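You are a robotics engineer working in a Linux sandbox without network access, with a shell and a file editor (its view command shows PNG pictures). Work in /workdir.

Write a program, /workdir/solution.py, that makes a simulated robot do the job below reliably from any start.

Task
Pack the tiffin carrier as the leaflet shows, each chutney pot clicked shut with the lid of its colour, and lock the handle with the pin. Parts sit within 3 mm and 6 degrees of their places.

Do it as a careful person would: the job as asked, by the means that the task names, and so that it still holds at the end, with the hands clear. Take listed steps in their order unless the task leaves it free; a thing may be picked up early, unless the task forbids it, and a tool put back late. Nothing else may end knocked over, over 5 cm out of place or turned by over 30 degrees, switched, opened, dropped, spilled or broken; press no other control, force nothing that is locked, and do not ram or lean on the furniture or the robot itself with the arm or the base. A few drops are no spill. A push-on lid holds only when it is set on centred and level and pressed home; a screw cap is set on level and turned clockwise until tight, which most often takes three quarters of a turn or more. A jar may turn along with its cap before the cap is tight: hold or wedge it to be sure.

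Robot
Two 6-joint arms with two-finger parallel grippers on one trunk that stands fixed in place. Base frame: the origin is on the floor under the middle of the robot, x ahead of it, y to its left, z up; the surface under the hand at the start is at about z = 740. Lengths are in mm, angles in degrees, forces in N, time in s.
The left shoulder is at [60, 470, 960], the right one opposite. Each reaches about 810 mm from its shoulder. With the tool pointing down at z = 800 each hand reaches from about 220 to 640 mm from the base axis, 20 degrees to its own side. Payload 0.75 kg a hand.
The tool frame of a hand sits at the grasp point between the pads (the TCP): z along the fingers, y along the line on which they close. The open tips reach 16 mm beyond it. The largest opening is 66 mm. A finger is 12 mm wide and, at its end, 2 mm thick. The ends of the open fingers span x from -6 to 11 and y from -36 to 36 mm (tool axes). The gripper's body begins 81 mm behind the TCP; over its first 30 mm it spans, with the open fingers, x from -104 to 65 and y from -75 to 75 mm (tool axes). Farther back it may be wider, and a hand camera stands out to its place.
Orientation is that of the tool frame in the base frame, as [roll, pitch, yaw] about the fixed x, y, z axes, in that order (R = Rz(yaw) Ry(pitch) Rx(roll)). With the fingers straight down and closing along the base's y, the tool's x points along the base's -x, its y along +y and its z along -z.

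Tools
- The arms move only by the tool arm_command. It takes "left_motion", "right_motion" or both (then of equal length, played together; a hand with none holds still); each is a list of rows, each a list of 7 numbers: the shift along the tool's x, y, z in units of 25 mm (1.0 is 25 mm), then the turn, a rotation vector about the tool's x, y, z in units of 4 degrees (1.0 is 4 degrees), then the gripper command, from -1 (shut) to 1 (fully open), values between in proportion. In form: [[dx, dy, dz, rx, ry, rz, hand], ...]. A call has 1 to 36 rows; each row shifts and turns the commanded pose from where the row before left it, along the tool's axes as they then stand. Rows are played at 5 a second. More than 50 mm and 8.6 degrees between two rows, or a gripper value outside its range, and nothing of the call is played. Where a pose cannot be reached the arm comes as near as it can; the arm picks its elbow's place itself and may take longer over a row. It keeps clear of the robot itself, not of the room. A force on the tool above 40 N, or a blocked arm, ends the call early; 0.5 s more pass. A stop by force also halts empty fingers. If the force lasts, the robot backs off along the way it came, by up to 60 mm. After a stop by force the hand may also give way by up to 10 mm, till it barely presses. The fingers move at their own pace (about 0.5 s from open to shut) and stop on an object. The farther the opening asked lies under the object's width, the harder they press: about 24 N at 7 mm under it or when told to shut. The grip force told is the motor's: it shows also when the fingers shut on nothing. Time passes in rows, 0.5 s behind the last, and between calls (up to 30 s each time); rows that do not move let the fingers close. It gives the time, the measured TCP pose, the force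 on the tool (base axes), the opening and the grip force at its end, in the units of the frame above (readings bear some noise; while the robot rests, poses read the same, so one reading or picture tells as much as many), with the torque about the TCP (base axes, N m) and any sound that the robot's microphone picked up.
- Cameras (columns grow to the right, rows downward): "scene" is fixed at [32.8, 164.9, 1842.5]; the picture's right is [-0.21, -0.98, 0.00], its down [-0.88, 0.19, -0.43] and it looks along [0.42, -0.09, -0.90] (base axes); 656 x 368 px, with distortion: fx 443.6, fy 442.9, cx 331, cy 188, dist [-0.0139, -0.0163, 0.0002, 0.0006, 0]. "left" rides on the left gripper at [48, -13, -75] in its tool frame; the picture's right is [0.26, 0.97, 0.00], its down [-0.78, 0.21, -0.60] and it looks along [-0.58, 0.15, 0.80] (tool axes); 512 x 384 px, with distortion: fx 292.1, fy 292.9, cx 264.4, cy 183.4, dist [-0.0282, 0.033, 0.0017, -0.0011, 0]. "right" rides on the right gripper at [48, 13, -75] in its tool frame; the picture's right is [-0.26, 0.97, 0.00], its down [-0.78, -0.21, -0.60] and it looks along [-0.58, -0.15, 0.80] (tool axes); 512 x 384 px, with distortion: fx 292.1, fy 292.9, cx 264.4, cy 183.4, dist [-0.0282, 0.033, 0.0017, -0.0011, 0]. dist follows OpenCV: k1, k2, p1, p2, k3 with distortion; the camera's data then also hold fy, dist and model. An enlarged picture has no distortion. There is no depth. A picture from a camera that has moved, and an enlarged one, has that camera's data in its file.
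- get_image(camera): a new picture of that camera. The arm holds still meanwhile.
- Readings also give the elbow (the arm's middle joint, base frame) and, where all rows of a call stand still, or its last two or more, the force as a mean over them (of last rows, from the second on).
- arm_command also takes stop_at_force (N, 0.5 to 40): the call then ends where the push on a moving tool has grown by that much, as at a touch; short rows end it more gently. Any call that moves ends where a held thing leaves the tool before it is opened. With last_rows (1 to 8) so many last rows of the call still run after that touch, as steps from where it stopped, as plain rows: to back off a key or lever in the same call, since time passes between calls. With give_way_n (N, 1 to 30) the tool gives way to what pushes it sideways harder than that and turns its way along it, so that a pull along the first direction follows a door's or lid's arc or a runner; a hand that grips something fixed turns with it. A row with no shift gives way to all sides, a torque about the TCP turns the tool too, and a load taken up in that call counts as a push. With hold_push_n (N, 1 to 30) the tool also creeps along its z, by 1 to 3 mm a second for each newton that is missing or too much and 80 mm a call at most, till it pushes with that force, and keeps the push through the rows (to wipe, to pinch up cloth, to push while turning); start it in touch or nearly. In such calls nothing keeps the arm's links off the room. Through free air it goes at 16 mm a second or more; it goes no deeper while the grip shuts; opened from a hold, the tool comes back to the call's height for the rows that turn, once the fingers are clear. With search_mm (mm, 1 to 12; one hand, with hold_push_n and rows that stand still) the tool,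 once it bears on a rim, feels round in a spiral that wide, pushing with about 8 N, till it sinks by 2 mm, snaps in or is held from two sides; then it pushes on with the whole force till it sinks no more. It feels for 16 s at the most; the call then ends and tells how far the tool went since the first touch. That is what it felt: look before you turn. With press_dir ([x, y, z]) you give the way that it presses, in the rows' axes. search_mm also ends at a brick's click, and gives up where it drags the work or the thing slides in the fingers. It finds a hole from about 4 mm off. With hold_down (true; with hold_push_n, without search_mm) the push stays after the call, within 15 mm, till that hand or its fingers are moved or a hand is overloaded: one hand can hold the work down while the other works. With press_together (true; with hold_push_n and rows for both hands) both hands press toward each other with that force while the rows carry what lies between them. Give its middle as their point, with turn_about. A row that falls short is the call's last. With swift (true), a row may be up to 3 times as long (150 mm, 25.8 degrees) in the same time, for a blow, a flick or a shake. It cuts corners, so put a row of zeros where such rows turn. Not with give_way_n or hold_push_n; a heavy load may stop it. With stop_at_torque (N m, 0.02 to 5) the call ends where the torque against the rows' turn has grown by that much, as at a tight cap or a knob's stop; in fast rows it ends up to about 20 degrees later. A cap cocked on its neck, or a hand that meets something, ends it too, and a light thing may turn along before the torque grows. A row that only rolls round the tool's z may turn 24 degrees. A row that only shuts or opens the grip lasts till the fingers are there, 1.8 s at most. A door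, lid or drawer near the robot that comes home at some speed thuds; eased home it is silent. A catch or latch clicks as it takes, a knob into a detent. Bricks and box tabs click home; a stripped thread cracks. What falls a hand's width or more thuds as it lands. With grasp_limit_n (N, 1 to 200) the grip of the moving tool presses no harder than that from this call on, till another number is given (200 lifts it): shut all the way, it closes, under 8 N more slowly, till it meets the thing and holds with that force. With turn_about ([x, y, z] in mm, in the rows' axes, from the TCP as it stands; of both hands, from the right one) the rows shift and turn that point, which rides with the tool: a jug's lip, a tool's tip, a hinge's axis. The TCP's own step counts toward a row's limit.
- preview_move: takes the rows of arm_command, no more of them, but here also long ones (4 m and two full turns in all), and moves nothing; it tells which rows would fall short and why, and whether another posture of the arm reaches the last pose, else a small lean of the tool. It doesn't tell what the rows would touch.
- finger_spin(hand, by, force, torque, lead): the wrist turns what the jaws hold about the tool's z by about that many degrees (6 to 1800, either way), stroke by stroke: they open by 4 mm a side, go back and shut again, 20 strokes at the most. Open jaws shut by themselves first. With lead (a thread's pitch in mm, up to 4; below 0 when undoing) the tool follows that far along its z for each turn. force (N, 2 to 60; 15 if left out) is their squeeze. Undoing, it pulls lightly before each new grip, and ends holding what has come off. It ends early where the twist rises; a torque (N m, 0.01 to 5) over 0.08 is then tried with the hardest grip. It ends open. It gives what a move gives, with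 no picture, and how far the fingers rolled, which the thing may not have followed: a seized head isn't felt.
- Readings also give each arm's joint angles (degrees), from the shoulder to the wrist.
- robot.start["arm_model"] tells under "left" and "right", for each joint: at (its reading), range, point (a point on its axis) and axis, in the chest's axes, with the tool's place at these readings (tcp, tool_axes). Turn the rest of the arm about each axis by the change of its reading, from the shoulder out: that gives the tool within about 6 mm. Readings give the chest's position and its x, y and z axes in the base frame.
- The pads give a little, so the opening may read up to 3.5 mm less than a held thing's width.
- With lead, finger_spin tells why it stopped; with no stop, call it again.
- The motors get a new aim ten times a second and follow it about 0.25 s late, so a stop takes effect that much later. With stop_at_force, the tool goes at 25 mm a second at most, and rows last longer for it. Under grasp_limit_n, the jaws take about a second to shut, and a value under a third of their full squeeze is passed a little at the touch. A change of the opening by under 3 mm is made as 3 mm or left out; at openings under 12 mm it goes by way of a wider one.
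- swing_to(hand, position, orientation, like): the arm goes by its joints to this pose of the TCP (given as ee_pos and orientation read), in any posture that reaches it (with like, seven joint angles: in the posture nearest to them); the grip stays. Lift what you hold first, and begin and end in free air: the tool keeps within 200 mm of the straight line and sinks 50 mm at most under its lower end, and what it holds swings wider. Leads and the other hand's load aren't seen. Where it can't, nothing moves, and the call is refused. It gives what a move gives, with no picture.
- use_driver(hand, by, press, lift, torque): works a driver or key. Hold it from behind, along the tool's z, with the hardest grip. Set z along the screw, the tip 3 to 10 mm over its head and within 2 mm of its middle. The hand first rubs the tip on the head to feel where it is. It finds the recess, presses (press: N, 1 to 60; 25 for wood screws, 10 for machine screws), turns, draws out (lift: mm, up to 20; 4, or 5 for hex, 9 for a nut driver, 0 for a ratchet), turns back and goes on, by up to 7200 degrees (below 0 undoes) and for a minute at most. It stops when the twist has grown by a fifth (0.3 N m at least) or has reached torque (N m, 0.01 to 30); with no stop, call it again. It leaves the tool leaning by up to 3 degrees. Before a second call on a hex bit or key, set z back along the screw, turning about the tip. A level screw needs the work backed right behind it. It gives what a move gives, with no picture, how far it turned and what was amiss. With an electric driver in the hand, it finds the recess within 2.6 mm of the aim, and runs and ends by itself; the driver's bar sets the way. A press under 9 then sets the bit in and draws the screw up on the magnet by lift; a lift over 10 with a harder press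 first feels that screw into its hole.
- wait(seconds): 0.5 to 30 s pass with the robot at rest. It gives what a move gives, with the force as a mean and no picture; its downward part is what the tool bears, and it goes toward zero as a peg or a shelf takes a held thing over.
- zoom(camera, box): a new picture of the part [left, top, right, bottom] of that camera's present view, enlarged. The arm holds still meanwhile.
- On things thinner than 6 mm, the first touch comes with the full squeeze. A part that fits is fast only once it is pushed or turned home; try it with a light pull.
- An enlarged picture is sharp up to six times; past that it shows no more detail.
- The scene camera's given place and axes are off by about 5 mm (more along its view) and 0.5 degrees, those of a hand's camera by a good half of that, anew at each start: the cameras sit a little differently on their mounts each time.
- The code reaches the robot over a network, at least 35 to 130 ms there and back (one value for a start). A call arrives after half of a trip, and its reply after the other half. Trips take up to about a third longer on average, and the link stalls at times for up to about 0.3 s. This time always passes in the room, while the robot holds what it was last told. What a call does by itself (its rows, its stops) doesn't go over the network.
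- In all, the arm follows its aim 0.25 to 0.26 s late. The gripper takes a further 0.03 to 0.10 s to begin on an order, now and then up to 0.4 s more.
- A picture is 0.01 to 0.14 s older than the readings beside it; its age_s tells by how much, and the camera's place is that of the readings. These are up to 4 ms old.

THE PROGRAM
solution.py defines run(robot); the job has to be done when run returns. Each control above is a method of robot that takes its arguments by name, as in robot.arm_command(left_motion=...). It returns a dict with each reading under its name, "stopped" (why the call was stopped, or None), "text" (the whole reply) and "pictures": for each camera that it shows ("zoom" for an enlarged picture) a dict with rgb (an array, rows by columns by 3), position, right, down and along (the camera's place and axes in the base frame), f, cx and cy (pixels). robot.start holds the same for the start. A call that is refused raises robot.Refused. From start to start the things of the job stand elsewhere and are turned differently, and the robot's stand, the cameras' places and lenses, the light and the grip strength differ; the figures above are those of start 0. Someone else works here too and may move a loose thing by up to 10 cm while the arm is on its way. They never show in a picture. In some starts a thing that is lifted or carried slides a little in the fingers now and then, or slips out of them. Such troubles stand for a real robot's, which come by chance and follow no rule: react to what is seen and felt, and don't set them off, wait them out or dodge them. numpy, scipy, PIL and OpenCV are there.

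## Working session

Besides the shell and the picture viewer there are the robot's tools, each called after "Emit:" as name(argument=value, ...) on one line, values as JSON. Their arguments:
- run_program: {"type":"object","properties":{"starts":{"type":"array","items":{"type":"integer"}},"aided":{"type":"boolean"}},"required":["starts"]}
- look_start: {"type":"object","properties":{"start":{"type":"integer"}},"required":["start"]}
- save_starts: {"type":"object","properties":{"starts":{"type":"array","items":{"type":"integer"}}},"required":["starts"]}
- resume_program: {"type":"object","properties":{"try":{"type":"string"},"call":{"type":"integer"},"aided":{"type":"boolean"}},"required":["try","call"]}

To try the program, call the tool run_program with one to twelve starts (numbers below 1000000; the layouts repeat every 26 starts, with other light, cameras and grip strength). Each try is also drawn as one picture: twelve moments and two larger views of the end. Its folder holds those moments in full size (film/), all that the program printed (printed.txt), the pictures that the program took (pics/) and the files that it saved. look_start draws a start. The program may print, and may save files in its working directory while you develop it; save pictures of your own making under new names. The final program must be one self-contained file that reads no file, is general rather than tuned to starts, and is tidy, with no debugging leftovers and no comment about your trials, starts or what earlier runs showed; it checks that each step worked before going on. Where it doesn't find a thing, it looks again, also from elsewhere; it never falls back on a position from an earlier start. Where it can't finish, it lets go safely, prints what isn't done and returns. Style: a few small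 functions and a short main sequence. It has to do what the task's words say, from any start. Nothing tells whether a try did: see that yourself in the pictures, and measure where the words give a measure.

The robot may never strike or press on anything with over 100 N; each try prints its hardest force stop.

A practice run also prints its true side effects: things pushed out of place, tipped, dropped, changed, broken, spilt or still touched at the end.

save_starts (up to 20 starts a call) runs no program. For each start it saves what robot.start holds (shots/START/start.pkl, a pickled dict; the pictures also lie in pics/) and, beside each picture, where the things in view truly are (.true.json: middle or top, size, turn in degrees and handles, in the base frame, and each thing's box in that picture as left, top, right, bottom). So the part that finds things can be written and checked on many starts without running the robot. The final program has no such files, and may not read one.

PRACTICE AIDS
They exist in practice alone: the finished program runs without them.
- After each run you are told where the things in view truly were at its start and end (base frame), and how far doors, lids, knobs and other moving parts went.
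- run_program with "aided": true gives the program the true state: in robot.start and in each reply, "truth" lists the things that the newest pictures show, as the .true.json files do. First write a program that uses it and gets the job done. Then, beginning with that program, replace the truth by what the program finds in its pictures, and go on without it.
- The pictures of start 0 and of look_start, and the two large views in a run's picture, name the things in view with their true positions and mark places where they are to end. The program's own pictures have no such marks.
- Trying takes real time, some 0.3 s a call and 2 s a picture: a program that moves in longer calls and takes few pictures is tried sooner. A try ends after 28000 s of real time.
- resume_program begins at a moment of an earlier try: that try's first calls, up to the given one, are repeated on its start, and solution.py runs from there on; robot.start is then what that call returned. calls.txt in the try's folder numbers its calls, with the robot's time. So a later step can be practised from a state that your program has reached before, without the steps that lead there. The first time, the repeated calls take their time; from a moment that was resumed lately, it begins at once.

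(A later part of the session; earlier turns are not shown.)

```bash
cd /workdir && cat src/h_look.py src/i_hand.py
```

```text
# ---------------------------------------------------------------- looking

def tour(world, arm):
    """Pictures of the table from all round, taken by this arm; each tour goes a little otherwise."""
    views, swerve = [], next(world.swerves) * np.array([1, 0, 0, 0, 0, 2])
    for q in SURVEY:
        arm.travel(arm.mirrored(q + swerve))
        views.append(arm.look())
    arm.travel(arm.mirrored(PARK))
    return views


def survey(world):
    """Calibrates the arms, finds the kit and maps the rest."""
    for arm in world.arms:
        arm.resync()
    world.helper.travel(world.helper.mirrored(PARK))
    for _ in range(3):
        views = tour(world, world.packer) + tour(world, world.helper)
        pairs = match_features(views)
        calibrate(world.arms, views, lambda _: epipolar_misses(views, pairs), [24, 16, 12, 8, 6, 4, 3, 2, 1.5, 1, .7, .5, .5])
        identify(world, views)
        if world.carrier.pose is not None:
            refine(world, views, pairs)
            identify(world, views)
            return map_clutter(world, views)
    raise Trouble("the carrier is not in sight")


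def park(world, arm):
    if abs(arm.wish - arm.mirrored(PARK)).max() > 1:
        route(world, arm, arm.mirrored(PARK))


def look_at(world, arm, point, distance, slant=Z, radius=np.inf):
    """A view of this point and of what lies within this radius of it, taken with the empty hand."""
    route(world, arm, vantage(world, arm, point, distance, slant))
    arm.set_jaws(WIDEST)
    return arm.look(point, radius)


def past_load(view):
    """The view with what the hand holds marked as hiding the rest."""
    arm, past = view.arm, copy.copy(view)
    shape = arm.load.shape.rough
    past.cover(carry(arm.tool(view.q) @ arm.hold, shape.hull if shape is TIN else shape.corners), 2.0)
    return past


def into_tin(world, view):
    """The view of what is inside the uppermost tin."""
    return view.through(carry(world.top().pose, disc(RIM - 3, RIM_HEIGHT)))


def far_apart(A, B, mm, degrees):
    return np.linalg.norm((A - B)[:3, 3]) > mm or np.linalg.norm(twist(inv(A) @ B)) > degrees


def sight(view, thing):
    """Corrects where a loose thing lies by this view; raises Trouble if it is not about where it was."""
    shape = thing.shape
    pose, share = fit([view], shape, thing.pose, np.minimum(shape.freedom, [6, 6, 1.5, 0, 2, 5]), reach=6.0)
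    if not convincing(shape, share) or far_apart(thing.pose, pose, 9, 10):
        raise Trouble(f"the {thing.name} is not where it was")
    thing.pose = pose


def sight_stack(world, view, doubt):
    """Corrects where the carrier stands, within about this doubt; raises Trouble if the view shows it gone."""
    top, shape = world.top(), world.top().shape
    pose, share = fit([view], shape, top.pose, [doubt, doubt, 1, 0, 0, doubt / 2 * bool(shape.period)], reach=2 * doubt + 1)
    if convincing(shape, share):
        world.move_stack(top, pose)
    elif share < 0.2 and len(edge_marks(view, shape, top.pose, 1.0)) > 25:
        raise Trouble("the carrier is not where it was")


def sight_posts(world, view, shape, sigma):
    """Corrects where the carrier stands by its uprights, seeking along the axis that has the greatest sigma."""
    axis = np.eye(3)[np.argmax(sigma[:3])]
    fits = {mm: fit([view], shape, world.carrier.pose @ shift(mm * axis), sigma, reach=2.2) for mm in (0, -2, 2, -4, 4)}
    pose, share = fits[max(fits, key=lambda mm: fits[mm][1] - 0.01 * abs(mm))]
    if share > 0.5:
        world.move_stack(world.carrier, pose)


def sight_load(arm, view, fresh=False):
    """Corrects how the load sits in the fingers by this view; raises Trouble if it is gone or far askew.

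    Unless the grip is fresh, what was measured before stands till a view clearly shows something else.
    """
    tool, thing, shape = arm.tool(view.q), arm.load, arm.load.shape
    if not arm.holding():
        raise Trouble(f"the {thing.name} is not in the hand")
    looks = [shape if fresh else shape.plain()]
    if shape in (ROLL, LADDOO):
        squashed = shape.squashed(inv(arm.hold) @ np.diag([1, np.clip(arm.opening / arm.plan.grip.width, 0.7, 1), 1, 1]) @ arm.hold)
        looks = [squashed, squashed.plain()]
    pads, kept = tool @ shift([2, 0, 14]), tool @ arm.hold
    fitted = lambda slid: [fit([view], look, nudge(kept, slid, pads), [2, 1, 2, 3, 6, 2], pads, reach=6.0) for look in looks]
    options = fitted(np.zeros(6)) + [(kept, support([view], look, kept) + (0 if fresh else 0.1)) for look in looks]
    if not convincing(shape, max(share for _, share in options) - 0.2):
        for x, z, pitch in itertools.product((-6, 0, 6), (-12, -6, 0, 6), (-20, -10, 0, 10, 20)):
            options += [(T, share - 0.15) for T, share in fitted(np.array([x, 0, z, 0, pitch, 0])) if convincing(shape, share - 0.15)]
    T, share = max(options, key=lambda pair: pair[1])
    if not convincing(shape, share + 0.12):
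        raise Trouble(f"the {thing.name} sits badly in the hand")
    thing.pose, arm.hold = T, inv(tool) @ T


def sight_tip(world, arm):
    """Measures closely where the far end of the held pin is, with bare table behind it."""
    point, ray = next(free_points(world, arm.load, arm)), unit(carry(arm.hold, TIP.middle) - arm.lens()[:3, 3])
    route(world, arm, vantage(world, arm, point, 330, Z + unit((arm.shoulder - point) * [1, 1, 0]), ray))
    sight_load(arm, arm.look(), fresh=True)
    pads, kept = arm.tool() @ shift([2, 0, 14]), arm.tool() @ arm.hold
    view = arm.look(carry(kept, TIP.middle), 45)
    T, share = max((fit([view], TIP, nudge(kept, pitch * np.eye(6)[4], pads), [0, 0, 0, 0, 0.5, 0.5], pads, reach=2.5)
                    for pitch in np.arange(-6, 6.1, 0.75)), key=lambda pair: pair[1])
    if convincing(TIP, share):
        arm.hold = inv(arm.tool()) @ T


def look_round(world, point):
    """Views of this point from above and from two sides, by the arm that is nearer to it."""
    arm, other = sorted(world.arms, key=lambda arm: np.linalg.norm(arm.shoulder - point))
    park(world, other)
    inward = unit((arm.shoulder - point) * [1, 1, 0])
    return [look_at(world, arm, point, 300, Z + 0.2 * inward + side * np.cross(Z, inward)) for side in (0.35, 0, -0.35)]


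def look_all_over(world):
    views = []
    for arm in world.arms:
        park(world, arm)
    for arm in world.arms:
        arm.set_jaws(WIDEST)
        views += tour(world, arm)
    return views


def find_carrier(world):
    """Looks for the carrier where it was, and then all over the table."""
    top = world.top()
    shape = BASE if top is world.carrier else top.shape
    loose = [thing.pose[:3, 3] for thing in world.things if thing.pose is not None and not inside(world, thing.pose)]
    for look in (lambda: look_round(world, carry(top.pose, shape.middle)), lambda: look_all_over(world)):
        views = look()
        pose, share = fit(views_of(views, shape, top.pose), top.shape, top.pose, [5, 5, 1, 0, 0, 4 * bool(top.shape.period)])
        if convincing(shape, share) and not far_apart(top.pose, pose, 4, 3):
            return world.move_stack(top, pose)
        for T in [pose] if convincing(shape, share) else candidates(views, shape, 1, loose, z=top.pose[2, 3]):
            if not shape.period:
                T = upright(T[:3, 3], yaw_of(turn_to_posts(views, upright([*T[:2, 3], TABLE])) @ inv(world.carrier.pose) @ top.pose))
            return world.move_stack(top, min(T, T @ turn(Z * 180), key=lambda P: np.linalg.norm(twist(inv(top.pose) @ P))))
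    raise Trouble("the carrier is not in sight")


def against_steel(shape):
    """The shape as it is seen when it lies in the carrier."""
    return shape if shape is LID else shape.plain()


def find_in_carrier(world, thing, views, last):
    """The pose of a thing that lies in or on the carrier, if these views show it there."""
    shape, top = against_steel(thing.shape), world.top()
    views = [into_tin(world, view) for view in views] if shape.small else views
    settled = lambda T: fit(views, shape, T, [3, 3, 4, 6, 6, 6], reach=5.0)
    others = [carry(one.pose, one.shape.middle) for one in world.things[7:] if one.packed and one.pose[2, 3] > top.pose[2, 3]]
    options = [settled(last)] if last is not None and inside(world, last) else []
    floor = TIN_FLOOR + shape.rest if shape.small else SEAT if top is world.carrier else PITCH
    for height in () if thing.shape in (HANDLE, PIN) else (floor, floor + 12, floor + 24):
        area = top.pose[:2, 3] - 50, top.pose[:2, 3] + 50
        options += [settled(T) for T in candidates(views, shape, 1, others * shape.small, area, top.pose[2, 3] + height)]
    fresh = [(T, share) for T, share in options if convincing(shape, share - 0.1) and T[2, 3] > top.pose[2, 3] + 1
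             and all(np.linalg.norm(carry(T, shape.middle) - other) > 10 for other in others)]
    return max(fresh, key=lambda pair: pair[1])[0] if fresh else None


def find_again(world, thing):
    """Looks for a loose thing about where it was last, in the carrier, and then all over the table."""
    last, thing.pose = thing.pose, None
    if last is not None and not inside(world, last, 110):
        identify(world, look_round(world, np.r_[last[:2, 3], TABLE]))
    if thing.pose is None:
        views = look_round(world, carry(world.top().pose, TIN.middle))
        thing.pose = find_in_carrier(world, thing, views, last)
        identify(world, views)
    if thing.pose is None:
        identify(world, look_all_over(world))


# ---------------------------------------------------------------- taking and setting down

class Target:
    """Where a part is to go: a pose in the frame of the thing that is to bear it, or else on the table.

    A part that has play on its bearer is also kept true to the carrier, and aimed halfway between the two.
    """

    def __init__(self, place, base=None, carrier=None):
        self.place, self.base, self.carrier = place, base, carrier

    def poses(self):
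        frames = [upright([*thing.pose[:2, 3], self.base.pose[2, 3]], yaw_of(thing.pose)) for thing in (self.base, self.carrier) if thing]
        return [T @ self.place for T in frames or [np.eye(4)]]

    def pose(self):
        return blend(self.poses()[0], self.poses()[-1], 0.5)


def approach(world, arm, way):
    """Takes the hand to the outer end of a way that it is to go in by."""
    route(world, arm, arm.toward(way[-1]))
    arm.resync()
    arm.settle(way[-1], 3.0, 6.0)
    arm.way = way


def withdraw(arm):
    """Draws the hand out from wherever it is on its way in."""
    way, arm.way, arm.wish = arm.way, [], arm.q.copy()
    gone = lambda T: np.linalg.norm((T - way[0])[:3, 3])
    rest = [T for T in way if gone(T) > gone(arm.tool()) + 3]
    for stops, mm in ((rest[:1], 4.0), (rest[1:], 10.0)):
        if stops:
            arm.line(*stops, mm=mm, dither=0)


def grasp(world, plan, thing):
    """Closes the hand on the thing as planned, looking at it twice on the way."""
    arm, grip, thing.pose = plan.arm, plan.grip, plan.source
    along = lambda offsets: [shift(offset) @ thing.pose @ grip.pose for offset in offsets]
    offsets, packed = way_in(world, thing.pose, grip, plan.way), inside(world, thing.pose)
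    look = lambda: sight_stack(world, arm.look(), 2.0) if packed else sight(arm.look(), thing)
    arm.jaws = WIDEST
    approach(world, arm, along(offsets))
    look()
    arm.jaws = max(grip.width + (4 if packed else 9), 11)
    arm.line(*along(offsets)[-2:0:-1])
    arm.settle(along(offsets)[1], 1.2, 4.0)
    look()
    arm.way = along(offsets)
    arm.line(arm.way[0], mm=5.0)
    for _ in range(3):
        if 1.5 < abs(arm.miss()[2]) < 7:
            arm.line(shift(Z * arm.miss()[2] / 2) @ arm.way[0])
            arm.wish = arm.toward(arm.way[0])
    if np.linalg.norm(arm.miss()) > 7:
        raise Trouble(f"something is in the way at the {thing.name}")
    arm.set_jaws(0, grip.force)
    thing.home = thing.home if packed and thing.home is not None else thing.pose
    arm.load, arm.plan, arm.hold, arm.way = thing, plan, inv(arm.tool()) @ thing.pose, along(plan.way)


def take(world, plan, thing):
    """Lifts the thing as planned and measures how it sits in the fingers."""
    fresh = thing.shape.small or not inside(world, thing.pose)
    grasp(world, plan, thing)
    withdraw(plan.arm)
    sight_load(plan.arm, plan.arm.look(), fresh)


def slide(world, plan, thing, target):
    """Takes a part that lies a little beside its place, and slides it there without lifting it out."""
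    arm = plan.arm
    grasp(world, plan, thing)
    arm.hold[1, 3] = inv(plan.grip.pose)[1, 3]
    try:
        if arm.holding():
            arm.settle(shift((target.pose() - arm.tool() @ arm.hold)[:3, 3] * [1, 1, 0] + Z) @ arm.tool(), 0.5, 3.0)
    finally:
        release(arm)


class Placing:
    """The way by which the load in this hand goes to a target, kept up to date by looking."""

    def __init__(self, world, arm, target):
        self.world, self.arm, self.target, thing = world, arm, target, arm.load
        self.grip = copy.copy(arm.plan.grip)
        self.grip.pose, self.grip.drop = inv(arm.hold), self.grip.drop if target.base else min(self.grip.drop, 1)
        near = around(world.obstacles(thing), target.pose()[:3, 3], 350)
        _, pose, self.offsets = rate(world, arm, thing, self.grip, target.pose(), near, False, 4.0, -2.0)
        if pose is None:
            raise Trouble(f"the {thing.name} cannot be set down as it is held")
        self.variant = inv(target.pose()) @ pose
        approach(world, arm, [self.tool(offset) for offset in self.offsets])

    def tool(self, offset=0 * Z):
        return shift(offset + Z * self.grip.drop) @ self.target.pose() @ self.variant @ inv(self.arm.hold)

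    def align(self):
        """Looks at the load and, where it comes from above, at the carrier and at the pot that is to bear it."""
        view, base = self.arm.look(), self.target.base
        sight_load(self.arm, view)
        if base and self.arm.load.shape is not PIN:
            sight_stack(self.world, past_load(view), 1.5)
        if base and base.shape in POTS.values():
            pose, share = fit([into_tin(self.world, past_load(view))], base.shape, base.pose, [0.7, 0.7, 0.3, 0, 0, 0], reach=2.0)
            base.pose = pose if convincing(base.shape, share) else base.pose
        self.arm.way = [self.tool(offset) for offset in self.offsets]


def lower(arm, T, brink, play, along):
    """Lowers the load from its brink to the tool pose T; where it bears too early, it tries beside that."""
    across = np.cross(Z, along)
    for aside in (0 * along, 1.5 * along, -1.5 * along, 1.5 * across, -1.5 * across, 3 * along, -3 * along):
        arm.settle(shift(aside + Z * brink) @ T)
        for height in [brink - 15, 12, 0] if brink > 30 else [brink - 15, 0] if brink > 15 else [0]:
            stops = [shift(aside + Z * height) @ T]
            if not height:
                stops.append(arm.tool(arm.pressing(arm.toward(stops[0]), 2.5)))
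            arm.line(*stops, mm=6.0)
            if (arm.tool() - T)[2, 3] > (height + 6 if height else play):
                break
        else:
            return
        brink = brink if height else min(brink, (arm.tool() - T)[2, 3] + 8)
    raise Trouble(f"the {arm.load.name} does not go down into its place")


def release(arm, fall=0.0):
    """Lets go of the load and draws the hand back."""
    arm.set_jaws(max(arm.plan.grip.width + 4, 12))
    arm.load.pose, arm.load = shift(-Z * fall) @ arm.tool() @ arm.hold, None
    arm.way = [shift((arm.tool() - arm.way[0])[:3, 3] * [1, 1, 0]) @ T for T in arm.way]
    withdraw(arm)


def lay_down(world, arm, pose, look=True):
    """Lays the load down at this pose outside the carrier."""
    placing = Placing(world, arm, Target(pose))
    if look:
        placing.align()
    arm.line(*arm.way[-2:0:-1], placing.tool(), mm=5.0)
    release(arm, placing.grip.drop)


def put(world, arm, target):
    """Sets the load into the carrier, lets go and draws back."""
    shape, placing = arm.load.shape, Placing(world, arm, target)
    tips = world.carrier.pose[2, 3] + POST_TOP - target.pose()[2, 3]
    brink = tips - 30 if shape in TINS else tips + 7 if shape is HANDLE else 13
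    placing.align()
    arm.line(*(placing.tool(offset) for offset in placing.offsets[::-1] if offset[2] > max(brink, 24) + 5),
             placing.tool(Z * max(brink, 24)))
    placing.align()
    if placing.grip.drop:
        arm.line(placing.tool(Z * 6), mm=5.0)
        arm.settle(placing.tool(), 0.8, 2.5)
    else:
        lower(arm, placing.tool(), brink, 8 if shape in CAPS.values() else 4.5, world.carrier.pose[:3, 0])
    if shape is TINS[0] and np.linalg.norm(pull := nearer(world, arm)) >= 10:
        before = arm.tool()
        arm.line(shift(pull) @ arm.tool(arm.wish), mm=3.0)
        pulled = shift((arm.tool() - before)[:3, 3] * [1, 1, 0])
        world.move_stack(world.carrier, pulled @ world.carrier.pose)
    release(arm, placing.grip.drop)


def click_shut(world, arm, cap):
    """Presses a lid home on its pot with the closed fingers, as gently as will do."""
    top, best = cap.pose @ shift(Z * 9.5), (2.5, None, None)
    near = around(world.obstacles(cap), top[:3, 3], 250)
    for lean, tilt in itertools.product(range(-30, 46, 10), range(-30, 31, 10)):
        grip = Grip(np.eye(4), 16, lean, 0, 0, tilt)
        tips = carry(grip.pose, box([-4, 8], [0], [16]))
        grip.pose = shift(-tips[tips[:, 2] < tips[:, 2].min() + 0.1].mean(0)) @ grip.pose
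        risk, pose, offsets = rate(world, arm, cap, grip, top, near, False, best[0] - 3 * grip.cost)
        best = best if pose is None else (risk + 3 * grip.cost, pose @ grip.pose, offsets)
    _, T, offsets = best
    if T is None:
        raise Trouble(f"the fingers do not reach the {cap.name}")
    arm.set_jaws(0, 10)
    approach(world, arm, [shift(offset) @ T for offset in offsets])
    arm.line(*arm.way[-2:0:-1])
    for newtons in (14, 22, 29, 35):
        arm.settle(shift(Z * 12) @ T)
        arm.line(T, mm=4.0)
        arm.press(newtons)
        if arm.snapped:
            return withdraw(arm)
    raise Trouble(f"the {cap.name} does not click shut")


def push_pin(arm, T, stroke):
    """Pushes the pin on from the tool pose T, slowly, by this stroke; tells whether it went freely."""
    arm.settle(T, 0.7, 0.7, carry(arm.hold, TIP.middle))
    arm.line(shift(stroke) @ T, mm=1.5)
    return arm.miss() @ unit(stroke) < 3.5


def enter_first_hole(world, arm, target):
    """Brings the pin's tip through the near upright. A tip that bears swings aside, so it is then measured anew."""
    for _ in range(6):
        sight_tip(world, arm)
        placing = Placing(world, arm, target)
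        placing.align()
        sight_posts(world, past_load(arm.look(carry(world.carrier.pose, [-POST, 0, HOLE_HEIGHT]), 50)), HOLES, [0.7, 1.2, 1, 0, 0, 0.5])
        ahead = target.pose()[:3, 0]
        if push_pin(arm, placing.tool(-161 * ahead), 18 * ahead):
            arm.line(placing.tool(-131 * ahead), mm=3.0)
            if arm.miss() @ ahead < 4:
                return placing
        withdraw(arm)
    raise Trouble("the pin does not find the near hole")


def insert_pin(world, arm, target):
    """Pushes the pin through both uprights; where it bears at the far one, it is swung about the near hole."""
    placing = enter_first_hole(world, arm, target)
    ahead, hole = target.pose()[:3, 0], carry(world.carrier.pose, [-POST, 0, HOLE_HEIGHT])
    arm.line(placing.tool(-22 * ahead), mm=5.0)
    for up, aside, _ in np.vstack([0 * Z, disc(2.5, 0, 6)[[0, 3, 1, 4, 2, 5]], disc(5, 0, 10)]):
        swing = np.degrees(np.cross(ahead, up * Z + aside * np.cross(Z, ahead)) / (2 * POST))
        T = shift(hole) @ turn(swing) @ shift(-hole) @ placing.tool(-22 * ahead)
        if push_pin(arm, T, 16 * ahead):
            arm.line(shift(23 * ahead) @ T, mm=3.0)
            arm.way = [arm.tool() @ shift(-Z * back) for back in (0, 20, 50)]
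            return release(arm)
    raise Trouble("the pin does not find the far hole")
```

```bash
cd /workdir && cat src/j_job.py; cat dev/e1.py
```

```text
# ---------------------------------------------------------------- the job

def leaflet(world):
    """The leaflet's steps in their order: which kind of part goes where."""
    carrier, ribbed, wells, quartered = world.things[:4]
    yield TINS[0], Target(shift(Z * SEAT), carrier)
    for y in (LANE, -LANE, 0):
        yield ROLL, Target(shift([0, y, TIN_FLOOR + ROLL.rest]), ribbed, carrier)
    yield TINS[1], Target(shift(Z * PITCH), ribbed, carrier)
    for colour, x in (("green", -WELL), ("green", WELL), ("red", 0)):
        yield POTS[colour], Target(shift([x, 0, TIN_FLOOR]), wells)
    for colour in ("green", "red"):
        for pot in world.of(POTS[colour]):
            yield CAPS[colour], Target(shift(Z * CAP_HEIGHT), pot)
    yield TINS[2], Target(shift(Z * PITCH), wells, carrier)
    for x, y in itertools.product((-QUARTER, QUARTER), repeat=2):
        yield LADDOO, Target(shift([x, y, TIN_FLOOR + LADDOO.rest]), quartered, carrier)
    yield LID, Target(shift(Z * PITCH), quartered, carrier)
    yield HANDLE, Target(shift(Z * HANDLE_HEIGHT), carrier)
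    yield PIN, Target(shift([1, 0, HOLE_HEIGHT]), carrier)


def misfit(thing, target, across=None, turned=4.5):
    """How far a thing is from its place: 1 is as far as is let pass."""
    shape, worst = thing.shape, 0.0
    across = across or (1.9 if shape in TINS else 2.4)
    for off in (inv(pose) @ thing.pose for pose in target.poses()):
        tilt, yaw = np.degrees(np.arccos(np.clip([off[2, 2], abs(off[0, 0])], -1, 1)))
        worst = max(worst, np.hypot(*off[:2, 3]) / across, abs(off[2, 3]) / 3.5,
                    tilt / 4.5 * (shape not in (ROLL, LADDOO, PIN)), yaw / turned * bool(shape.period))
    return worst


def seated(world, thing, target):
    """Whether a part is in its place, a pot's lid with a click; each correction widens what is let pass."""
    if thing.shape in CAPS.values():
        return world.packer.snapped and misfit(thing, target) < 2
    return misfit(thing, target) < 1 + 0.12 * thing.corrections


def inspect(world, arm, thing, target):
    """Measures how a part sits in the carrier; raises Trouble if it is not about in its place."""
    shape, carrier = thing.shape, world.carrier
    view = look_at(world, arm, carry(target.pose(), shape.middle), 240)
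    if thing is not world.top():
        sight_stack(world, view, 3.0)
    pose, share = fit([into_tin(world, view) if shape.small else view], against_steel(shape),
                      target.pose(), [4, 4, 3, 3, 3, 3 * bool(shape.period)], reach=7.0)
    if not convincing(shape, share):
        raise Trouble(f"the {thing.name} is not to be seen in its place")
    thing.pose = pose
    if thing is world.top() and misfit(thing, target, 9) < 1.5:
        world.move_stack(carrier, shift((pose - target.pose())[:3, 3] * [1, 1, 0]) @ carrier.pose)
        sight_posts(world, view, POSTS, [0.3, 1.5, 0, 0, 0, 0.7])
        thing.pose, side = pose, carrier.pose[:3, 1] * np.sign(carrier.pose[:3, 1] @ (arm.shoulder - carrier.pose[:3, 3]))
        view = look_at(world, arm, carrier.pose[:3, 3] + Z * 110, 330, Z + 0.8 * side, 120)
        sight_stack(world, view, 2.0)
        pose = thing.pose
        sight_posts(world, view, POSTS, [1.5, 0.2, 0.2, 0, 0, 0.2])
        thing.pose = pose


def slide_plan(world, thing, target):
    """A plan to slide a part into its place, if it lies flat and only a little beside that."""
    if thing.shape in (*POTS.values(), *CAPS.values()) or misfit(thing, target, 9, 10) > 1:
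        return None
    source = shift((thing.pose - target.pose())[:3, 3] * [1, 1, 0]) @ target.pose()
    plan = best_plan(world, thing, source, target.pose(), "slide")
    return plan if plan.grip else None


def move(world, thing, target):
    """Makes the next move of a thing: into its place, or to a spot where it can be taken better. Gives the arm."""
    thing.corrections += inside(world, thing.pose)
    slight, goal = slide_plan(world, thing, target), target.pose()
    plan = slight or plan_for(world, thing, goal)
    arm = plan.arm
    park(world, world.helper if arm is world.packer else world.packer)
    if thing.shape is PIN:
        sight_stack(world, look_at(world, arm, carry(world.top().pose, LID.middle), 240), 3.0)
    if slight:
        slide(world, plan, thing, target)
        return arm
    take(world, plan, thing)
    if plan.target is goal:
        (insert_pin if thing.shape is PIN else put)(world, arm, target)
        thing.pose = target.pose()
    else:
        lay_down(world, arm, plan.target)
        arm.set_jaws(WIDEST)
        sight(arm.look(), thing)
    return arm


def finish(world, arm, thing, target):
    """Checks a part that lies in the carrier, and clicks it shut if it is a pot's lid."""
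    inspect(world, arm, thing, target)
    if thing.shape in CAPS.values() and not arm.snapped and misfit(thing, target) < 2:
        click_shut(world, arm, thing)
        inspect(world, arm, thing, target)
    if seated(world, thing, target):
        thing.pose, thing.packed = upright([*thing.pose[:2, 3], target.pose()[2, 3]], yaw_of(thing.pose)), True


def empty_hand(world, arm):
    """Draws the hand out, and lays what it holds back where it came from, or else on a free spot."""
    for attempt in range(5):
        try:
            if arm.load and not arm.holding():
                arm.load.pose, arm.load = arm.tool() @ arm.hold, None
            withdraw(arm)
            if arm.load:
                spots = free_spots(world, arm.load, arm, attempt) if attempt > 1 else []
                lay_down(world, arm, [arm.load.home, *spots][-1], look=attempt % 2 == 0)
            return
        except Trouble as why:
            print(why)


def next_part(world, shape):
    """The loose part of this kind to go on with: one that is in the carrier, else the easiest to get."""
    return min((thing for thing in world.of(shape) if not thing.packed), key=lambda thing: (
        np.inf if thing.pose is None else -1 if inside(world, thing.pose)
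        else 300 * thing.troubles + np.linalg.norm(thing.pose[:3, 3] - world.packer.shoulder)))


def pack(world, shape, target):
    """Brings one part of this kind into its place; after trouble it looks again and tries anew."""
    world.packer.snapped, lost = False, None
    for _ in range(20):
        arm, thing = world.packer, lost or next_part(world, shape)
        try:
            if lost or thing.pose is None:
                find_again(world, thing)
                if thing.pose is None or shape.small or not inside(world, thing.pose):
                    find_carrier(world)
                lost, thing = None, next_part(world, shape)
            if thing.pose is None:
                raise Trouble(f"the {thing.name} is not in sight")
            if not seated(world, thing, target):
                arm = move(world, thing, target)
            if inside(world, thing.pose):
                park(world, world.helper if arm is world.packer else world.packer)
                finish(world, arm, thing, target)
            if thing.packed:
                return
        except Trouble as why:
            print(why)
            lost, thing.troubles = thing, thing.troubles + 1
            for arm in world.arms:
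                empty_hand(world, arm)
            if thing.troubles > 7 or any(arm.load for arm in world.arms):
                break
    raise Trouble(f"the {shape.name} could not be packed")


def run(robot):
    world = World(robot)
    try:
        survey(world)
        for shape, target in leaflet(world):
            pack(world, shape, target)
    except Trouble as why:
        print(f"Stopped: {why}. Not packed:", ", ".join(thing.name for thing in world.things if not thing.packed))
    else:
        print("The carrier is packed and its handle is locked.")
    for arm in world.arms:
        try:
            park(world, arm)
        except Trouble as why:
            print(why)
_plan_for=plan_for
def plan_for(w,th,target):
    p=_plan_for(w,th,target); G=p.grip.pose
    note('PLAN',th.name,p.arm.name,p.risk,f'l{np.degrees(np.arcsin(-G[2,0])):.0f} t{np.degrees(np.arcsin(G[2,1])):.0f} d{p.grip.drop:.0f}',th.pose[:3,3],'->',p.target[:3,3]); return p
_press=Arm.press
def press(self,n):
    T=self.tool(); _press(self,n); note('  press',n,self.snapped,(self.tool()-T)[:3,3])
Arm.press=press
_lower=lower
def lower(arm,T,brink,play,along):
    n=ROBOT.n
    try: _lower(arm,T,brink,play,along)
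    finally: note('  lower calls',ROBOT.n-n,(arm.tool()-T)[:3,3])
_push_pin=push_pin
def push_pin(arm,T,stroke):
    n=ROBOT.n; ok=_push_pin(arm,T,stroke); note('  push_pin',ok,'calls',ROBOT.n-n,'miss',arm.miss(),'tip',arm.miss(carry(arm.hold,TIP.middle))); return ok
_slide_plan=slide_plan
def slide_plan(w,th,tg):
    p=_slide_plan(w,th,tg)
    if p: G=p.grip.pose; note('SLIDE',th.name,p.arm.name,p.risk,f'l{np.degrees(np.arcsin(-G[2,0])):.0f} t{np.degrees(np.arcsin(G[2,1])):.0f}',(inv(tg.pose())@th.pose)[:3,3])
    return p
_nearer=nearer
def nearer(w,a): d=_nearer(w,a); note('  nearer',d); return d
_take=take
def take(w,plan,th): _take(w,plan,th); plan.arm.resync(); checkpoint(w,'holding '+th.name)
_find_again=find_again
def find_again(w,th):
    _find_again(w,th); note('FOUND',th.name,None if th.pose is None else th.pose[:3,3],[(t['centre'],t['tilt']) for t in ROBOT.last.get('truth') or [] if tname(th) in t['name']])
def tname(th): return {'green pot':'green chutney pot','red pot':'red chutney pot','green lid':'green','red lid':'red','three-well tin':'three well'}.get(th.name,th.name)
_inspect=inspect
def inspect(w,arm,th,tg):
    n=len(LOG['fits'])
    try: _inspect(w,arm,th,tg)
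    finally:
        T=ROBOT.last.get('truth') or []; C=[t for t in T if t['name']=='tiffin carrier']; tr=[]
        for t in T if C else []:
            d=carry(inv(upright([*C[0]['centre'][:2],740],C[0]['yaw']%180)),t['centre'])
            if np.linalg.norm(d-carry(inv(w.carrier.pose)@tg.pose(),th.shape.middle))<15 and tname(th) in t['name']: tr.append((d.round().tolist(),(t['yaw']-C[0]['yaw']+90)%180-90 if th.shape.period else '',t['tilt']))
        for f in [f for f in LOG['fits'][n:] if f['name']==th.name and th.pose is not None][:1]:
            off=inv(tg.pose())@th.pose; note('SEEN',th.name,off[:3,3],twist(off),f['share'],'misfit',misfit(th,tg),'in carrier',(inv(w.carrier.pose)@th.pose)[:2,3],tr)
def experiment(w,tag):
    if not tag: survey(w); checkpoint(w,'survey'); note('MISSING',[t.name for t in w.things if t.pose is None])
    WATCH[0]=True; done=sum(t.packed for t in w.things)-1
    for k,(shape,tg) in enumerate(leaflet(w)):
        if k<done: continue
        for a in w.arms:
            if a.load:
                th=a.load; (insert_pin if shape is PIN else put)(w,a,tg); th.pose=tg.pose(); finish(w,a,th,tg); break
        if sum(t.packed for t in w.things)-1<=k: pack(w,shape,tg)
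        w.packer.resync(); checkpoint(w,shape.name); dump()
    for a in w.arms: park(w,a)
    note('DONE',ROBOT.last.get('time_s'))
```

```bash
cd /workdir && cat dev/v.py dev/v2.py dev/n.py dev/m.py; cat dev/harness.py; python3 dev/n.py 025_start5 440 560 | cut -c1-220 | tail -60
```

```text
# usage: v.py run_dir cols scale fit#...   draws logged fits
exec(open('/workdir/dev/h.py').read())
def mkview(d):
    v=View.__new__(View); v.__dict__.update(d); v.clear=(cv2.imdecode(d['clear'],0) if 'jpg' in d else d['clear']).astype(np.float32); v.rgb=cv2.imdecode(d['jpg'],1) if 'jpg' in d else d['rgb']; v.smooth=cv2.GaussianBlur(v.rgb.astype(np.float32),(0,0),0.7); return v
def mkshape(f): return Shape(f['name'],f['pieces'],slack=f['slack'])
def logs(run): return pickle.load(open(f'/workdir/runs/{run}/log.pkl','rb'))
if __name__=='__main__':
    L=logs(sys.argv[1]); ims=[]; sc=float(sys.argv[3])
    for k in sys.argv[4:]:
        f=L['fits'][int(k)]; ims.append(draw(mkview(f['views'][-1]),[(mkshape(f),f['T'])],sc))
    sheet(ims,'/workdir/tmp/a.png',int(sys.argv[2]),labels=sys.argv[4:])
# usage: v2.py cols scale run:fit[:0]...
exec(open('/workdir/dev/v.py').read().split('\nif __name__')[0])
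ims=[];C={}
for k in sys.argv[3:]:
    r,i,*z=k.split(':'); L=C.setdefault(r,None) or logs(r); C[r]=L; f=L['fits'][int(i)]
    ims.append(draw(mkview(f['views'][-1]),[(mkshape(f),f['T0' if z else 'T'])],float(sys.argv[2])))
sheet(ims,'/workdir/tmp/a.png',int(sys.argv[1]),labels=[a[4:] for a in sys.argv[3:]])
# usage: n.py run from to [regex]: notes with runs of fits collapsed to the best
import sys,re
a,b=int(sys.argv[2]),int(sys.argv[3]); pat=sys.argv[4] if len(sys.argv)>4 else '.'; out=[]
for l in open(f'/workdir/runs/{sys.argv[1]}/notes.txt'):
    m=re.match(r'\[(\d+)\]',l)
    if not m or not a<=int(m[1])<=b or 'checkpoint' in l or 'jaws 66' in l: continue
    f=re.match(r'(\[\d+\])\s+fit#\d+ (.*?) (\d\.\d\d) ',l); l=re.sub(r' +',' ',l.strip()).replace('; the commanded pose is now the measured one','')
    if f and out and out[-1][0]==f.group(1,2):
        out[-1][3]+=1
        if f[3]>out[-1][1]: out[-1][1:3]=f[3],l
    else: out.append([f and f.group(1,2),f and f[3],l,1])
for _,_,l,n in out:
    if re.search(pat,l): print(l[:170]+(f' x{n}' if n>1 else ''))
exec(open('/workdir/dev/h.py').read()); use('v')
L=logs(sys.argv[1]); a,b=map(int,sys.argv[2:4])
for m in L['moves']:
    if a<=m['n']<=b: print(m['n'],int(m['side']),m['rows'],round(m['dither'],1),m['wish'].round(0),'e',(m['q']-m['cmd']-sag(m['q'])),'b',m['bias'][1:3],'miss',m['miss'].round(1),np.array(m['force']).round(0))

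# ================================================================ DEV
import pickle, time, os
np.set_printoptions(suppress=True, precision=1, linewidth=200)
LOG=dict(fits=[],moves=[],notes=[])
class Count:
    def __init__(s,r): s.r=r; s.n=0; s.start=r.start; s.Refused=r.Refused; s.last=r.start
    def __getattr__(s,k):
        f=getattr(s.r,k)
        def g(**kw):
            s.n+=1; out=f(**kw)
            if 'time_s' in out and 'left_ee_pos' in out: s.last=out
            for l in out['text'].split('\n'):
                if any(a in l.lower() for a in ('heard',)): note('  SOUND',l[:150],[k for k in out if 'sound' in k])
            return out
        return g
def note(*a):
    t=' '.join(f'{x:.2f}' if isinstance(x,float) else str(x) for x in a); LOG['notes'].append(f'[{ROBOT.n+BASE_CALL}] '+t)
def state(w):
    k=lambda t: None if t is None else w.things.index(t)
    return dict(cal=[a.calibration for a in w.arms],things=[(t.pose,t.packed) for t in w.things],clutter=w.clutter,ground=w.ground,homes=[t.home for t in w.things],
      arms=[dict(wish=a.wish,command=a.command,bias=a.bias,jaws=a.jaws,hold=a.hold,way=a.way,plan=None if a.plan is None else dict(source=a.plan.source,way=a.plan.way,grip=a.plan.grip.__dict__),load=k(a.load)) for a in w.arms])
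def restore(w,s):
    for a,c,d in zip(w.arms,s['cal'],s['arms']):
        a.calibration=c; a.__dict__.update(d); a.load=None if d['load'] is None else w.things[d['load']]
        if d['plan']: a.plan=Plan.__new__(Plan); a.plan.__dict__.update(d['plan']); a.plan.arm=a; a.plan.grip=Grip.__new__(Grip); a.plan.grip.__dict__.update(d['plan']['grip'])
    for t,(p,k) in zip(w.things,s['things']): t.pose,t.packed=p,k
    w.clutter,w.ground=s['clutter'],s['ground']
    for t,h in zip(w.things,s.get('homes',[])): t.home=h
def checkpoint(w,tag):
    s=state(w); s['tag']=tag; s['call']=ROBOT.n+BASE_CALL; s['key']=key(ROBOT.last)
    pickle.dump(s,open(f'ck_{ROBOT.n+BASE_CALL:04d}.pkl','wb')); note('checkpoint',tag,'t',ROBOT.last.get('time_s'))
def key(r): return np.r_[r['left_ee_pos'],r['right_ee_pos'],r['time_s']] if 'left_ee_pos' in r else np.zeros(7)
def resumed(w):
    global BASE_CALL
    if ROBOT.start['time_s']<1: return None
    import glob
    best=min(((np.abs(s['key']-key(ROBOT.start)).sum(),f) for f in sorted(glob.glob('/workdir/runs/*/ck_*.pkl'))[-1500:] for s in [pickle.load(open(f,'rb'))]),key=lambda p:p[0])
    s=pickle.load(open(best[1],'rb')); restore(w,s); BASE_CALL=s['call']; print('resumed',s['tag'],round(best[0],1)); return s['tag']
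BASE_CALL=0; WATCH=[False]
def packview(w):
    if not hasattr(w,'jpg'): w.jpg=cv2.imencode('.jpg',w.rgb,[cv2.IMWRITE_JPEG_QUALITY,96,cv2.IMWRITE_JPEG_SAMPLING_FACTOR,cv2.IMWRITE_JPEG_SAMPLING_FACTOR_444])[1]
    return {k:v for k,v in w.__dict__.items() if k not in('arm','smooth','clear','rgb')}|dict(clear=cv2.imencode('.png',np.uint8(w.clear>0.5))[1],side=w.arm.side,tool=w.arm.tool(w.q))
_look=Arm.look
def look(self,*a):
    v=_look(self,*a); packview(v); return v
Arm.look=look
_fit=fit
def fit(views,shape,T,sigma=None,about=None,reach=8.0):
    out=_fit(views,shape,T,sigma,about,reach)
    if WATCH[0] and len(views)<=3 and sigma is not None:
        LOG['fits'].append(dict(n=ROBOT.n+BASE_CALL,views=[packview(w) for w in views],name=shape.name,pieces=shape.pieces,slack=shape.slack,T0=T,T=out[0],share=out[1],sigma=sigma,about=about))
        A=T if about is None else about; d=inv(A)@out[0]@inv(T)@A
        note(f'  fit#{len(LOG["fits"])-1}',shape.name,'hand' if about is not None else '',out[1],(out[0]-T)[:3,3] if about is None else d[:3,3],twist(d))
    return out
_follow=Arm.follow
def follow(self,path,dither=0.0,**o):
    try: _follow(self,path,dither,**o)
    finally: LOG['moves'].append(dict(n=ROBOT.n+BASE_CALL,side=self.side,wish=self.wish,q=self.q,cmd=self.command,bias=self.bias,rows=len(path),dither=float(np.max(dither)),miss=self.miss(),load=self.load.name if self.load else None,force=self.reply[self.name+'_contact_force'],torque=self.reply[self.name+'_wrist_torque']))
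Arm.follow=follow
_jaws=Arm.set_jaws
def set_jaws(self,opening,force=200.0):
    m=self.miss(); _jaws(self,opening,force); note('  jaws',float(opening),'->',float(self.opening),'F',float(self.reply[self.name+'_finger_force']),'miss',m,self.miss())
Arm.set_jaws=set_jaws
def truth_of(name):
    return [t for t in (ROBOT.last.get('truth') or []) if name.replace('-',' ').split()[0] in t['name']]
def dump():
    pickle.dump(LOG,open('log.pkl','wb')); open('notes.txt','w').write('\n'.join(LOG['notes'])+'\n')
def print(*a,_p=print): note('PRINT',*a); _p(*a) if a and str(a[0])[:5] in('calls','EXC','resum') else None
def run(robot):
    global ROBOT
    ROBOT=Count(robot); w=World(ROBOT); t=time.time()
    try: experiment(w,resumed(w))
    except Exception as e:
        import traceback; print('EXC',e if isinstance(e,Trouble) else traceback.format_exc()[-500:])
    finally: dump(); print(f'calls {ROBOT.n} real {time.time()-t:.0f} cpu {time.process_time():.0f}')
[441] lower calls 6 [-0.9 1. 0.4]
[442] jaws 36.00 -> 36.10 F 0.10 miss [-0.6 0.1 -4.6] [-0.4 0.4 -4.5]
[447] fit#240 three-well tin 0.78 [-0.3 0.8 0.5] [ 0. 0. -0.1]
[447] fit#241 red pot 0.91 [-0.8 0.3 -0.8] [-1.1 1.5 -0. ]
[447] SEEN red pot [ 0.2 0.9 -0.8] [-1.1 1.5 -0. ] 0.91 misfit 0.40 in carrier [0.7 0.6] [([3.0, 0.0, 65.0], '', 0)]
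[448] PLAN green lid right 0.35 l-30 t0 d0 [550.3 -2.8 740. ] -> [410. -2. 740.]
[454] fit#242 green lid 1.00 [0.5 0.2 0.4] [0. 0. 0.]
[459] fit#243 green lid 1.00 [0.1 0. 0.4] [0. 0. 0.]
[461] jaws 0.00 -> 36.50 F 9.10 miss [ 0.1 -1.4 -1.5] [ 0.6 -0.6 0.2]
[464] fit#244 green lid hand 1.00 [-0.4 -0.7 0.6] [-0.2 -0.1 0. ]
[470] fit#245 green lid hand 1.00 [ 0.2 -0. -0.1] [-0.1 0.1 -0.1]
[472] jaws 40.50 -> 40.50 F 0.00 miss [-1.6 1.4 -0.3] [-1.4 0.6 -0.8]
[476] fit#246 green lid 1.00 [-0.4 -1.2 0.7] [0. 0. 0.]
[476] PLAN green lid left 0.21 l15 t0 d0 [411.2 -3.9 741.5] -> [497.8 91.6 812.2]
[481] fit#247 green lid 0.93 [-1.3 0.1 -1.6] [0. 0. 0.]
[486] fit#248 green lid 0.92 [-0. -0.3 -0.3] [0. 0. 0.]
[488] jaws 0.00 -> 36.80 F 8.60 miss [ 0.6 -1.4 0.4] [-0.3 -0.8 -0. ]
[491] fit#249 green lid hand 1.00 [-0.6 0.4 0.2] [-0.1 -0. 0.1]
[496] fit#250 green lid hand 1.00 [-0. 0. 0.] [ 0.5 -1.1 -0. ]
[496] fit#251 three-well tin 0.81 [-0.1 -0.2 -0. ] [ 0. 0. -0.]
[496] fit#252 green pot 0.39 [ 0.2 -0.3 0. ] [0. 0. 0.]
[498] fit#253 green lid hand 0.71 [ 0.2 0. -0.3] [-0. -0.3 0.1]
[498] fit#254 three-well tin 0.62 [ 0.1 0.3 -0.6] [0. 0. 0.]
[498] fit#255 green pot 0.29 [ 0.2 -0.1 0. ] [0. 0. 0.]
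[505] lower calls 7 [-1. 0. 0.5]
[506] jaws 40.50 -> 40.70 F 0.10 miss [-0.4 1.8 -5.3] [-0.6 0.8 -5.5]
[511] fit#256 three-well tin 0.57 [ 0.1 -0.7 0.7] [0. 0. 0.]
[511] fit#257 green lid 1.00 [ 0.2 -0.1 -0.1] [-0.2 0.3 -0. ]
[511] SEEN green lid [-0. -0.3 -0.1] [-0.2 0.3 -0. ] 1.00 misfit 0.11 in carrier [-37.6 0.3] [([-36.0, 1.0, 65.0], '', 0)]
[512] jaws 0.00 -> 0.00 F 25.50 miss [ 0.1 -1. -0.5] [ 0.9 -0.8 -0.3]
[525] press 14 False [-0.3 0.1 -0.6]
[528] SOUND heard: snap []
[528] press 22 True [-1.5 1.4 -3.5]
[533] fit#258 three-well tin 0.56 [ 0. -0.3 0.1] [ 0. 0. -0.1]
[533] fit#259 green lid 1.00 [-0.5 0.4 0.3] [-0.1 0.6 0. ]
[533] SEEN green lid [0.3 0.5 0.3] [-0.1 0.6 -0. ] 1.00 misfit 0.25 in carrier [-37.2 1.1] [([-35.0, 1.0, 65.0], '', 0)]
[534] PLAN green lid right 0.27 l-20 t0 d0 [535.4 -74.6 739.7] -> [410. -2. 740.]
[539] fit#260 green lid 1.00 [-0. -0. 0.9] [0. 0. 0.]
[542] fit#261 green lid 1.00 [0.3 0.1 0.5] [0. 0. 0.]
[547] jaws 0.00 -> 36.30 F 8.30 miss [-0.2 -1.3 -0.8] [-0.1 -1.2 -0.8]
[550] fit#262 green lid hand 1.00 [-0.4 -1. 0.7] [0.4 0.8 0.3]
[555] fit#263 green lid hand 1.00 [ 0.2 -0. -0.1] [-0.3 -0. -0.1]
[557] jaws 40.50 -> 40.30 F 0.10 miss [-0.3 -0.1 0.2] [-0.2 0. 0.2]
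```

```bash
cd /workdir && for s in 5 11; do echo == $s; n=$(grep -n "PLAN pin" runs/025_start$s/notes.txt | head -1 | sed 's/.*\[\([0-9]*\)\].*/\1/'); python3 dev/n.py 025_start$s $n $((n+110)) | cut -c1-150 | head -40; done
```

```text
== 5
[1065] PLAN pin right 0.16 l15 t0 d0 [311.2 127.6 763.8] -> [502.2 127.9 899.2]
[1070] fit#432 tiffin lid 0.59 [ 0.4 -0.6 -0.1] [0. 0. 0.]
[1074] fit#433 pin 0.84 [ 0.6 -0.4 -0.2] [ 0. 0. -0.]
[1077] fit#434 pin 0.87 [-0.2 -0.3 0.4] [-0. 0. 0.]
[1079] jaws 0.00 -> 16.60 F 33.30 miss [-1.3 0.2 -1.2] [-1.4 -0.2 -1.3]
[1082] fit#435 pin hand 0.88 [-0.2 -1. -1. ] [-0.4 0.5 -0.2]
[1085] fit#466 pin hand 0.80 [3.1 0.2 0.7] [ 2. -3.9 1. ] x61
[1086] fit#504 tip hand 0.60 [ 0. -0. -0.] [-0. -0. -0.2] x17
[1090] fit#514 pin hand 0.57 [-0.6 -0.3 0.1] [-0.5 -3.4 -0.2]
[1091] fit#515 holes 0.36 [-0.8 0.1 0.5] [0. 0. 0.1] x5
[1098] push_pin True calls 7 miss [-1.6 -0.7 -3. ] tip [-1.2 -0.8 -3.2]
[1110] push_pin True calls 9 miss [-4.9 2.6 -3.3] tip [-6.5 2.8 -3.7]
[1112] jaws 22.00 -> 21.60 F 0.00 miss [-7.3 3.7 -2.2] [-5. 1.4 -2.2]
[1117] fit#520 tiffin lid 0.63 [0. 0.5 0.1] [0. 0. 0.]
[1117] fit#521 pin 0.30 [-1.8 -0.6 -0.4] [-0. 0.6 1.2]
[1117] SEEN pin [-0. 0. 0.] [0. 0. 0.] 0.30 misfit 0.00 in carrier [ 1. -0.1] []
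[1117] PRINT the pin is not to be seen in its place
[1128] fit#522 pin 0.31 [-0.9 0.4 4.2] [ 0.1 -6. -0.8]
== 11
[1083] PLAN pin right 0.18 l15 t0 d0 [373. 128.5 763.8] -> [544.8 152.2 899.6]
[1087] fit#496 tiffin lid 0.42 [ 0.2 -0.3 -0.3] [0. 0. 0.]
[1092] fit#497 pin 0.88 [ 0. -0.2 0. ] [ 0. 0. -0.1]
[1095] fit#498 pin 0.84 [-0.4 -0.3 -0.1] [-0. -0. 0.]
[1098] jaws 0.00 -> 16.60 F 32.70 miss [-0.3 -0.5 -0.6] [-0.6 -0.8 -0.8]
[1101] fit#499 pin hand 0.92 [ 0.1 -0.4 -0.4] [-0. 0.1 -0. ]
[1104] fit#539 pin hand 0.71 [-3. -0.6 -2.1] [1.7 1.3 1.4] x61
[1105] fit#571 tip hand 0.59 [ 0. 0. -0.] [-0. 0.2 0.2] x17
[1109] fit#625 pin hand 0.70 [-1.4 0.9 1.3] [-0.1 2.7 -1. ] x61
[1110] fit#639 holes 0.38 [ 0.1 -0. 0.2] [-0. -0. -0.3] x5
[1119] push_pin True calls 9 miss [-0.7 0.4 -1.3] tip [-0.7 0.4 -1.5]
[1131] push_pin True calls 9 miss [ 1.3 0.2 -0.4] tip [1.8 0.2 0.2]
[1133] jaws 22.00 -> 21.80 F 0.00 miss [0.7 0.7 1.7] [-4.7 4.7 0.5]
[1138] fit#644 tiffin lid 0.31 [ 2.8 -1.8 0.1] [0. 0. 0.]
[1138] fit#645 pin 0.26 [-0.6 6.3 0.1] [0. 0.9 0.2]
[1138] SEEN pin [0. 0. 0.] [0. 0. 0.] 0.26 misfit 0.00 in carrier [ 1.1 -0.3] []
[1138] PRINT the pin is not to be seen in its place
[1149] fit#646 pin 0.34 [-1.9 4.5 -0.9] [-0.1 2.9 0.3]
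[1149] FOUND pin [603.3 706.6 764.9] []
[1158] fit#647 tiffin lid 0.50 [ 2.8 -1.6 -0.1] [0. 0. 0.]
[1158] PRINT no grip reaches the pin
[1168] FOUND pin [608.4 733.9 757.1] []
[1177] fit#648 tiffin lid 0.48 [0.1 0. 0.3] [0. 0. 0.]
[1177] PRINT no grip reaches the pin
```

```bash
cd /workdir && python3 dev/v2.py 3 1.2 025_start5:435 025_start5:466 025_start5:504 025_start5:514 025_start5:515 025_start5:521 025_start11:499 025_start11:539 025_start11:571 025_start11:625 025_start11:639 025_start11:645
```

```text
(no output)
```

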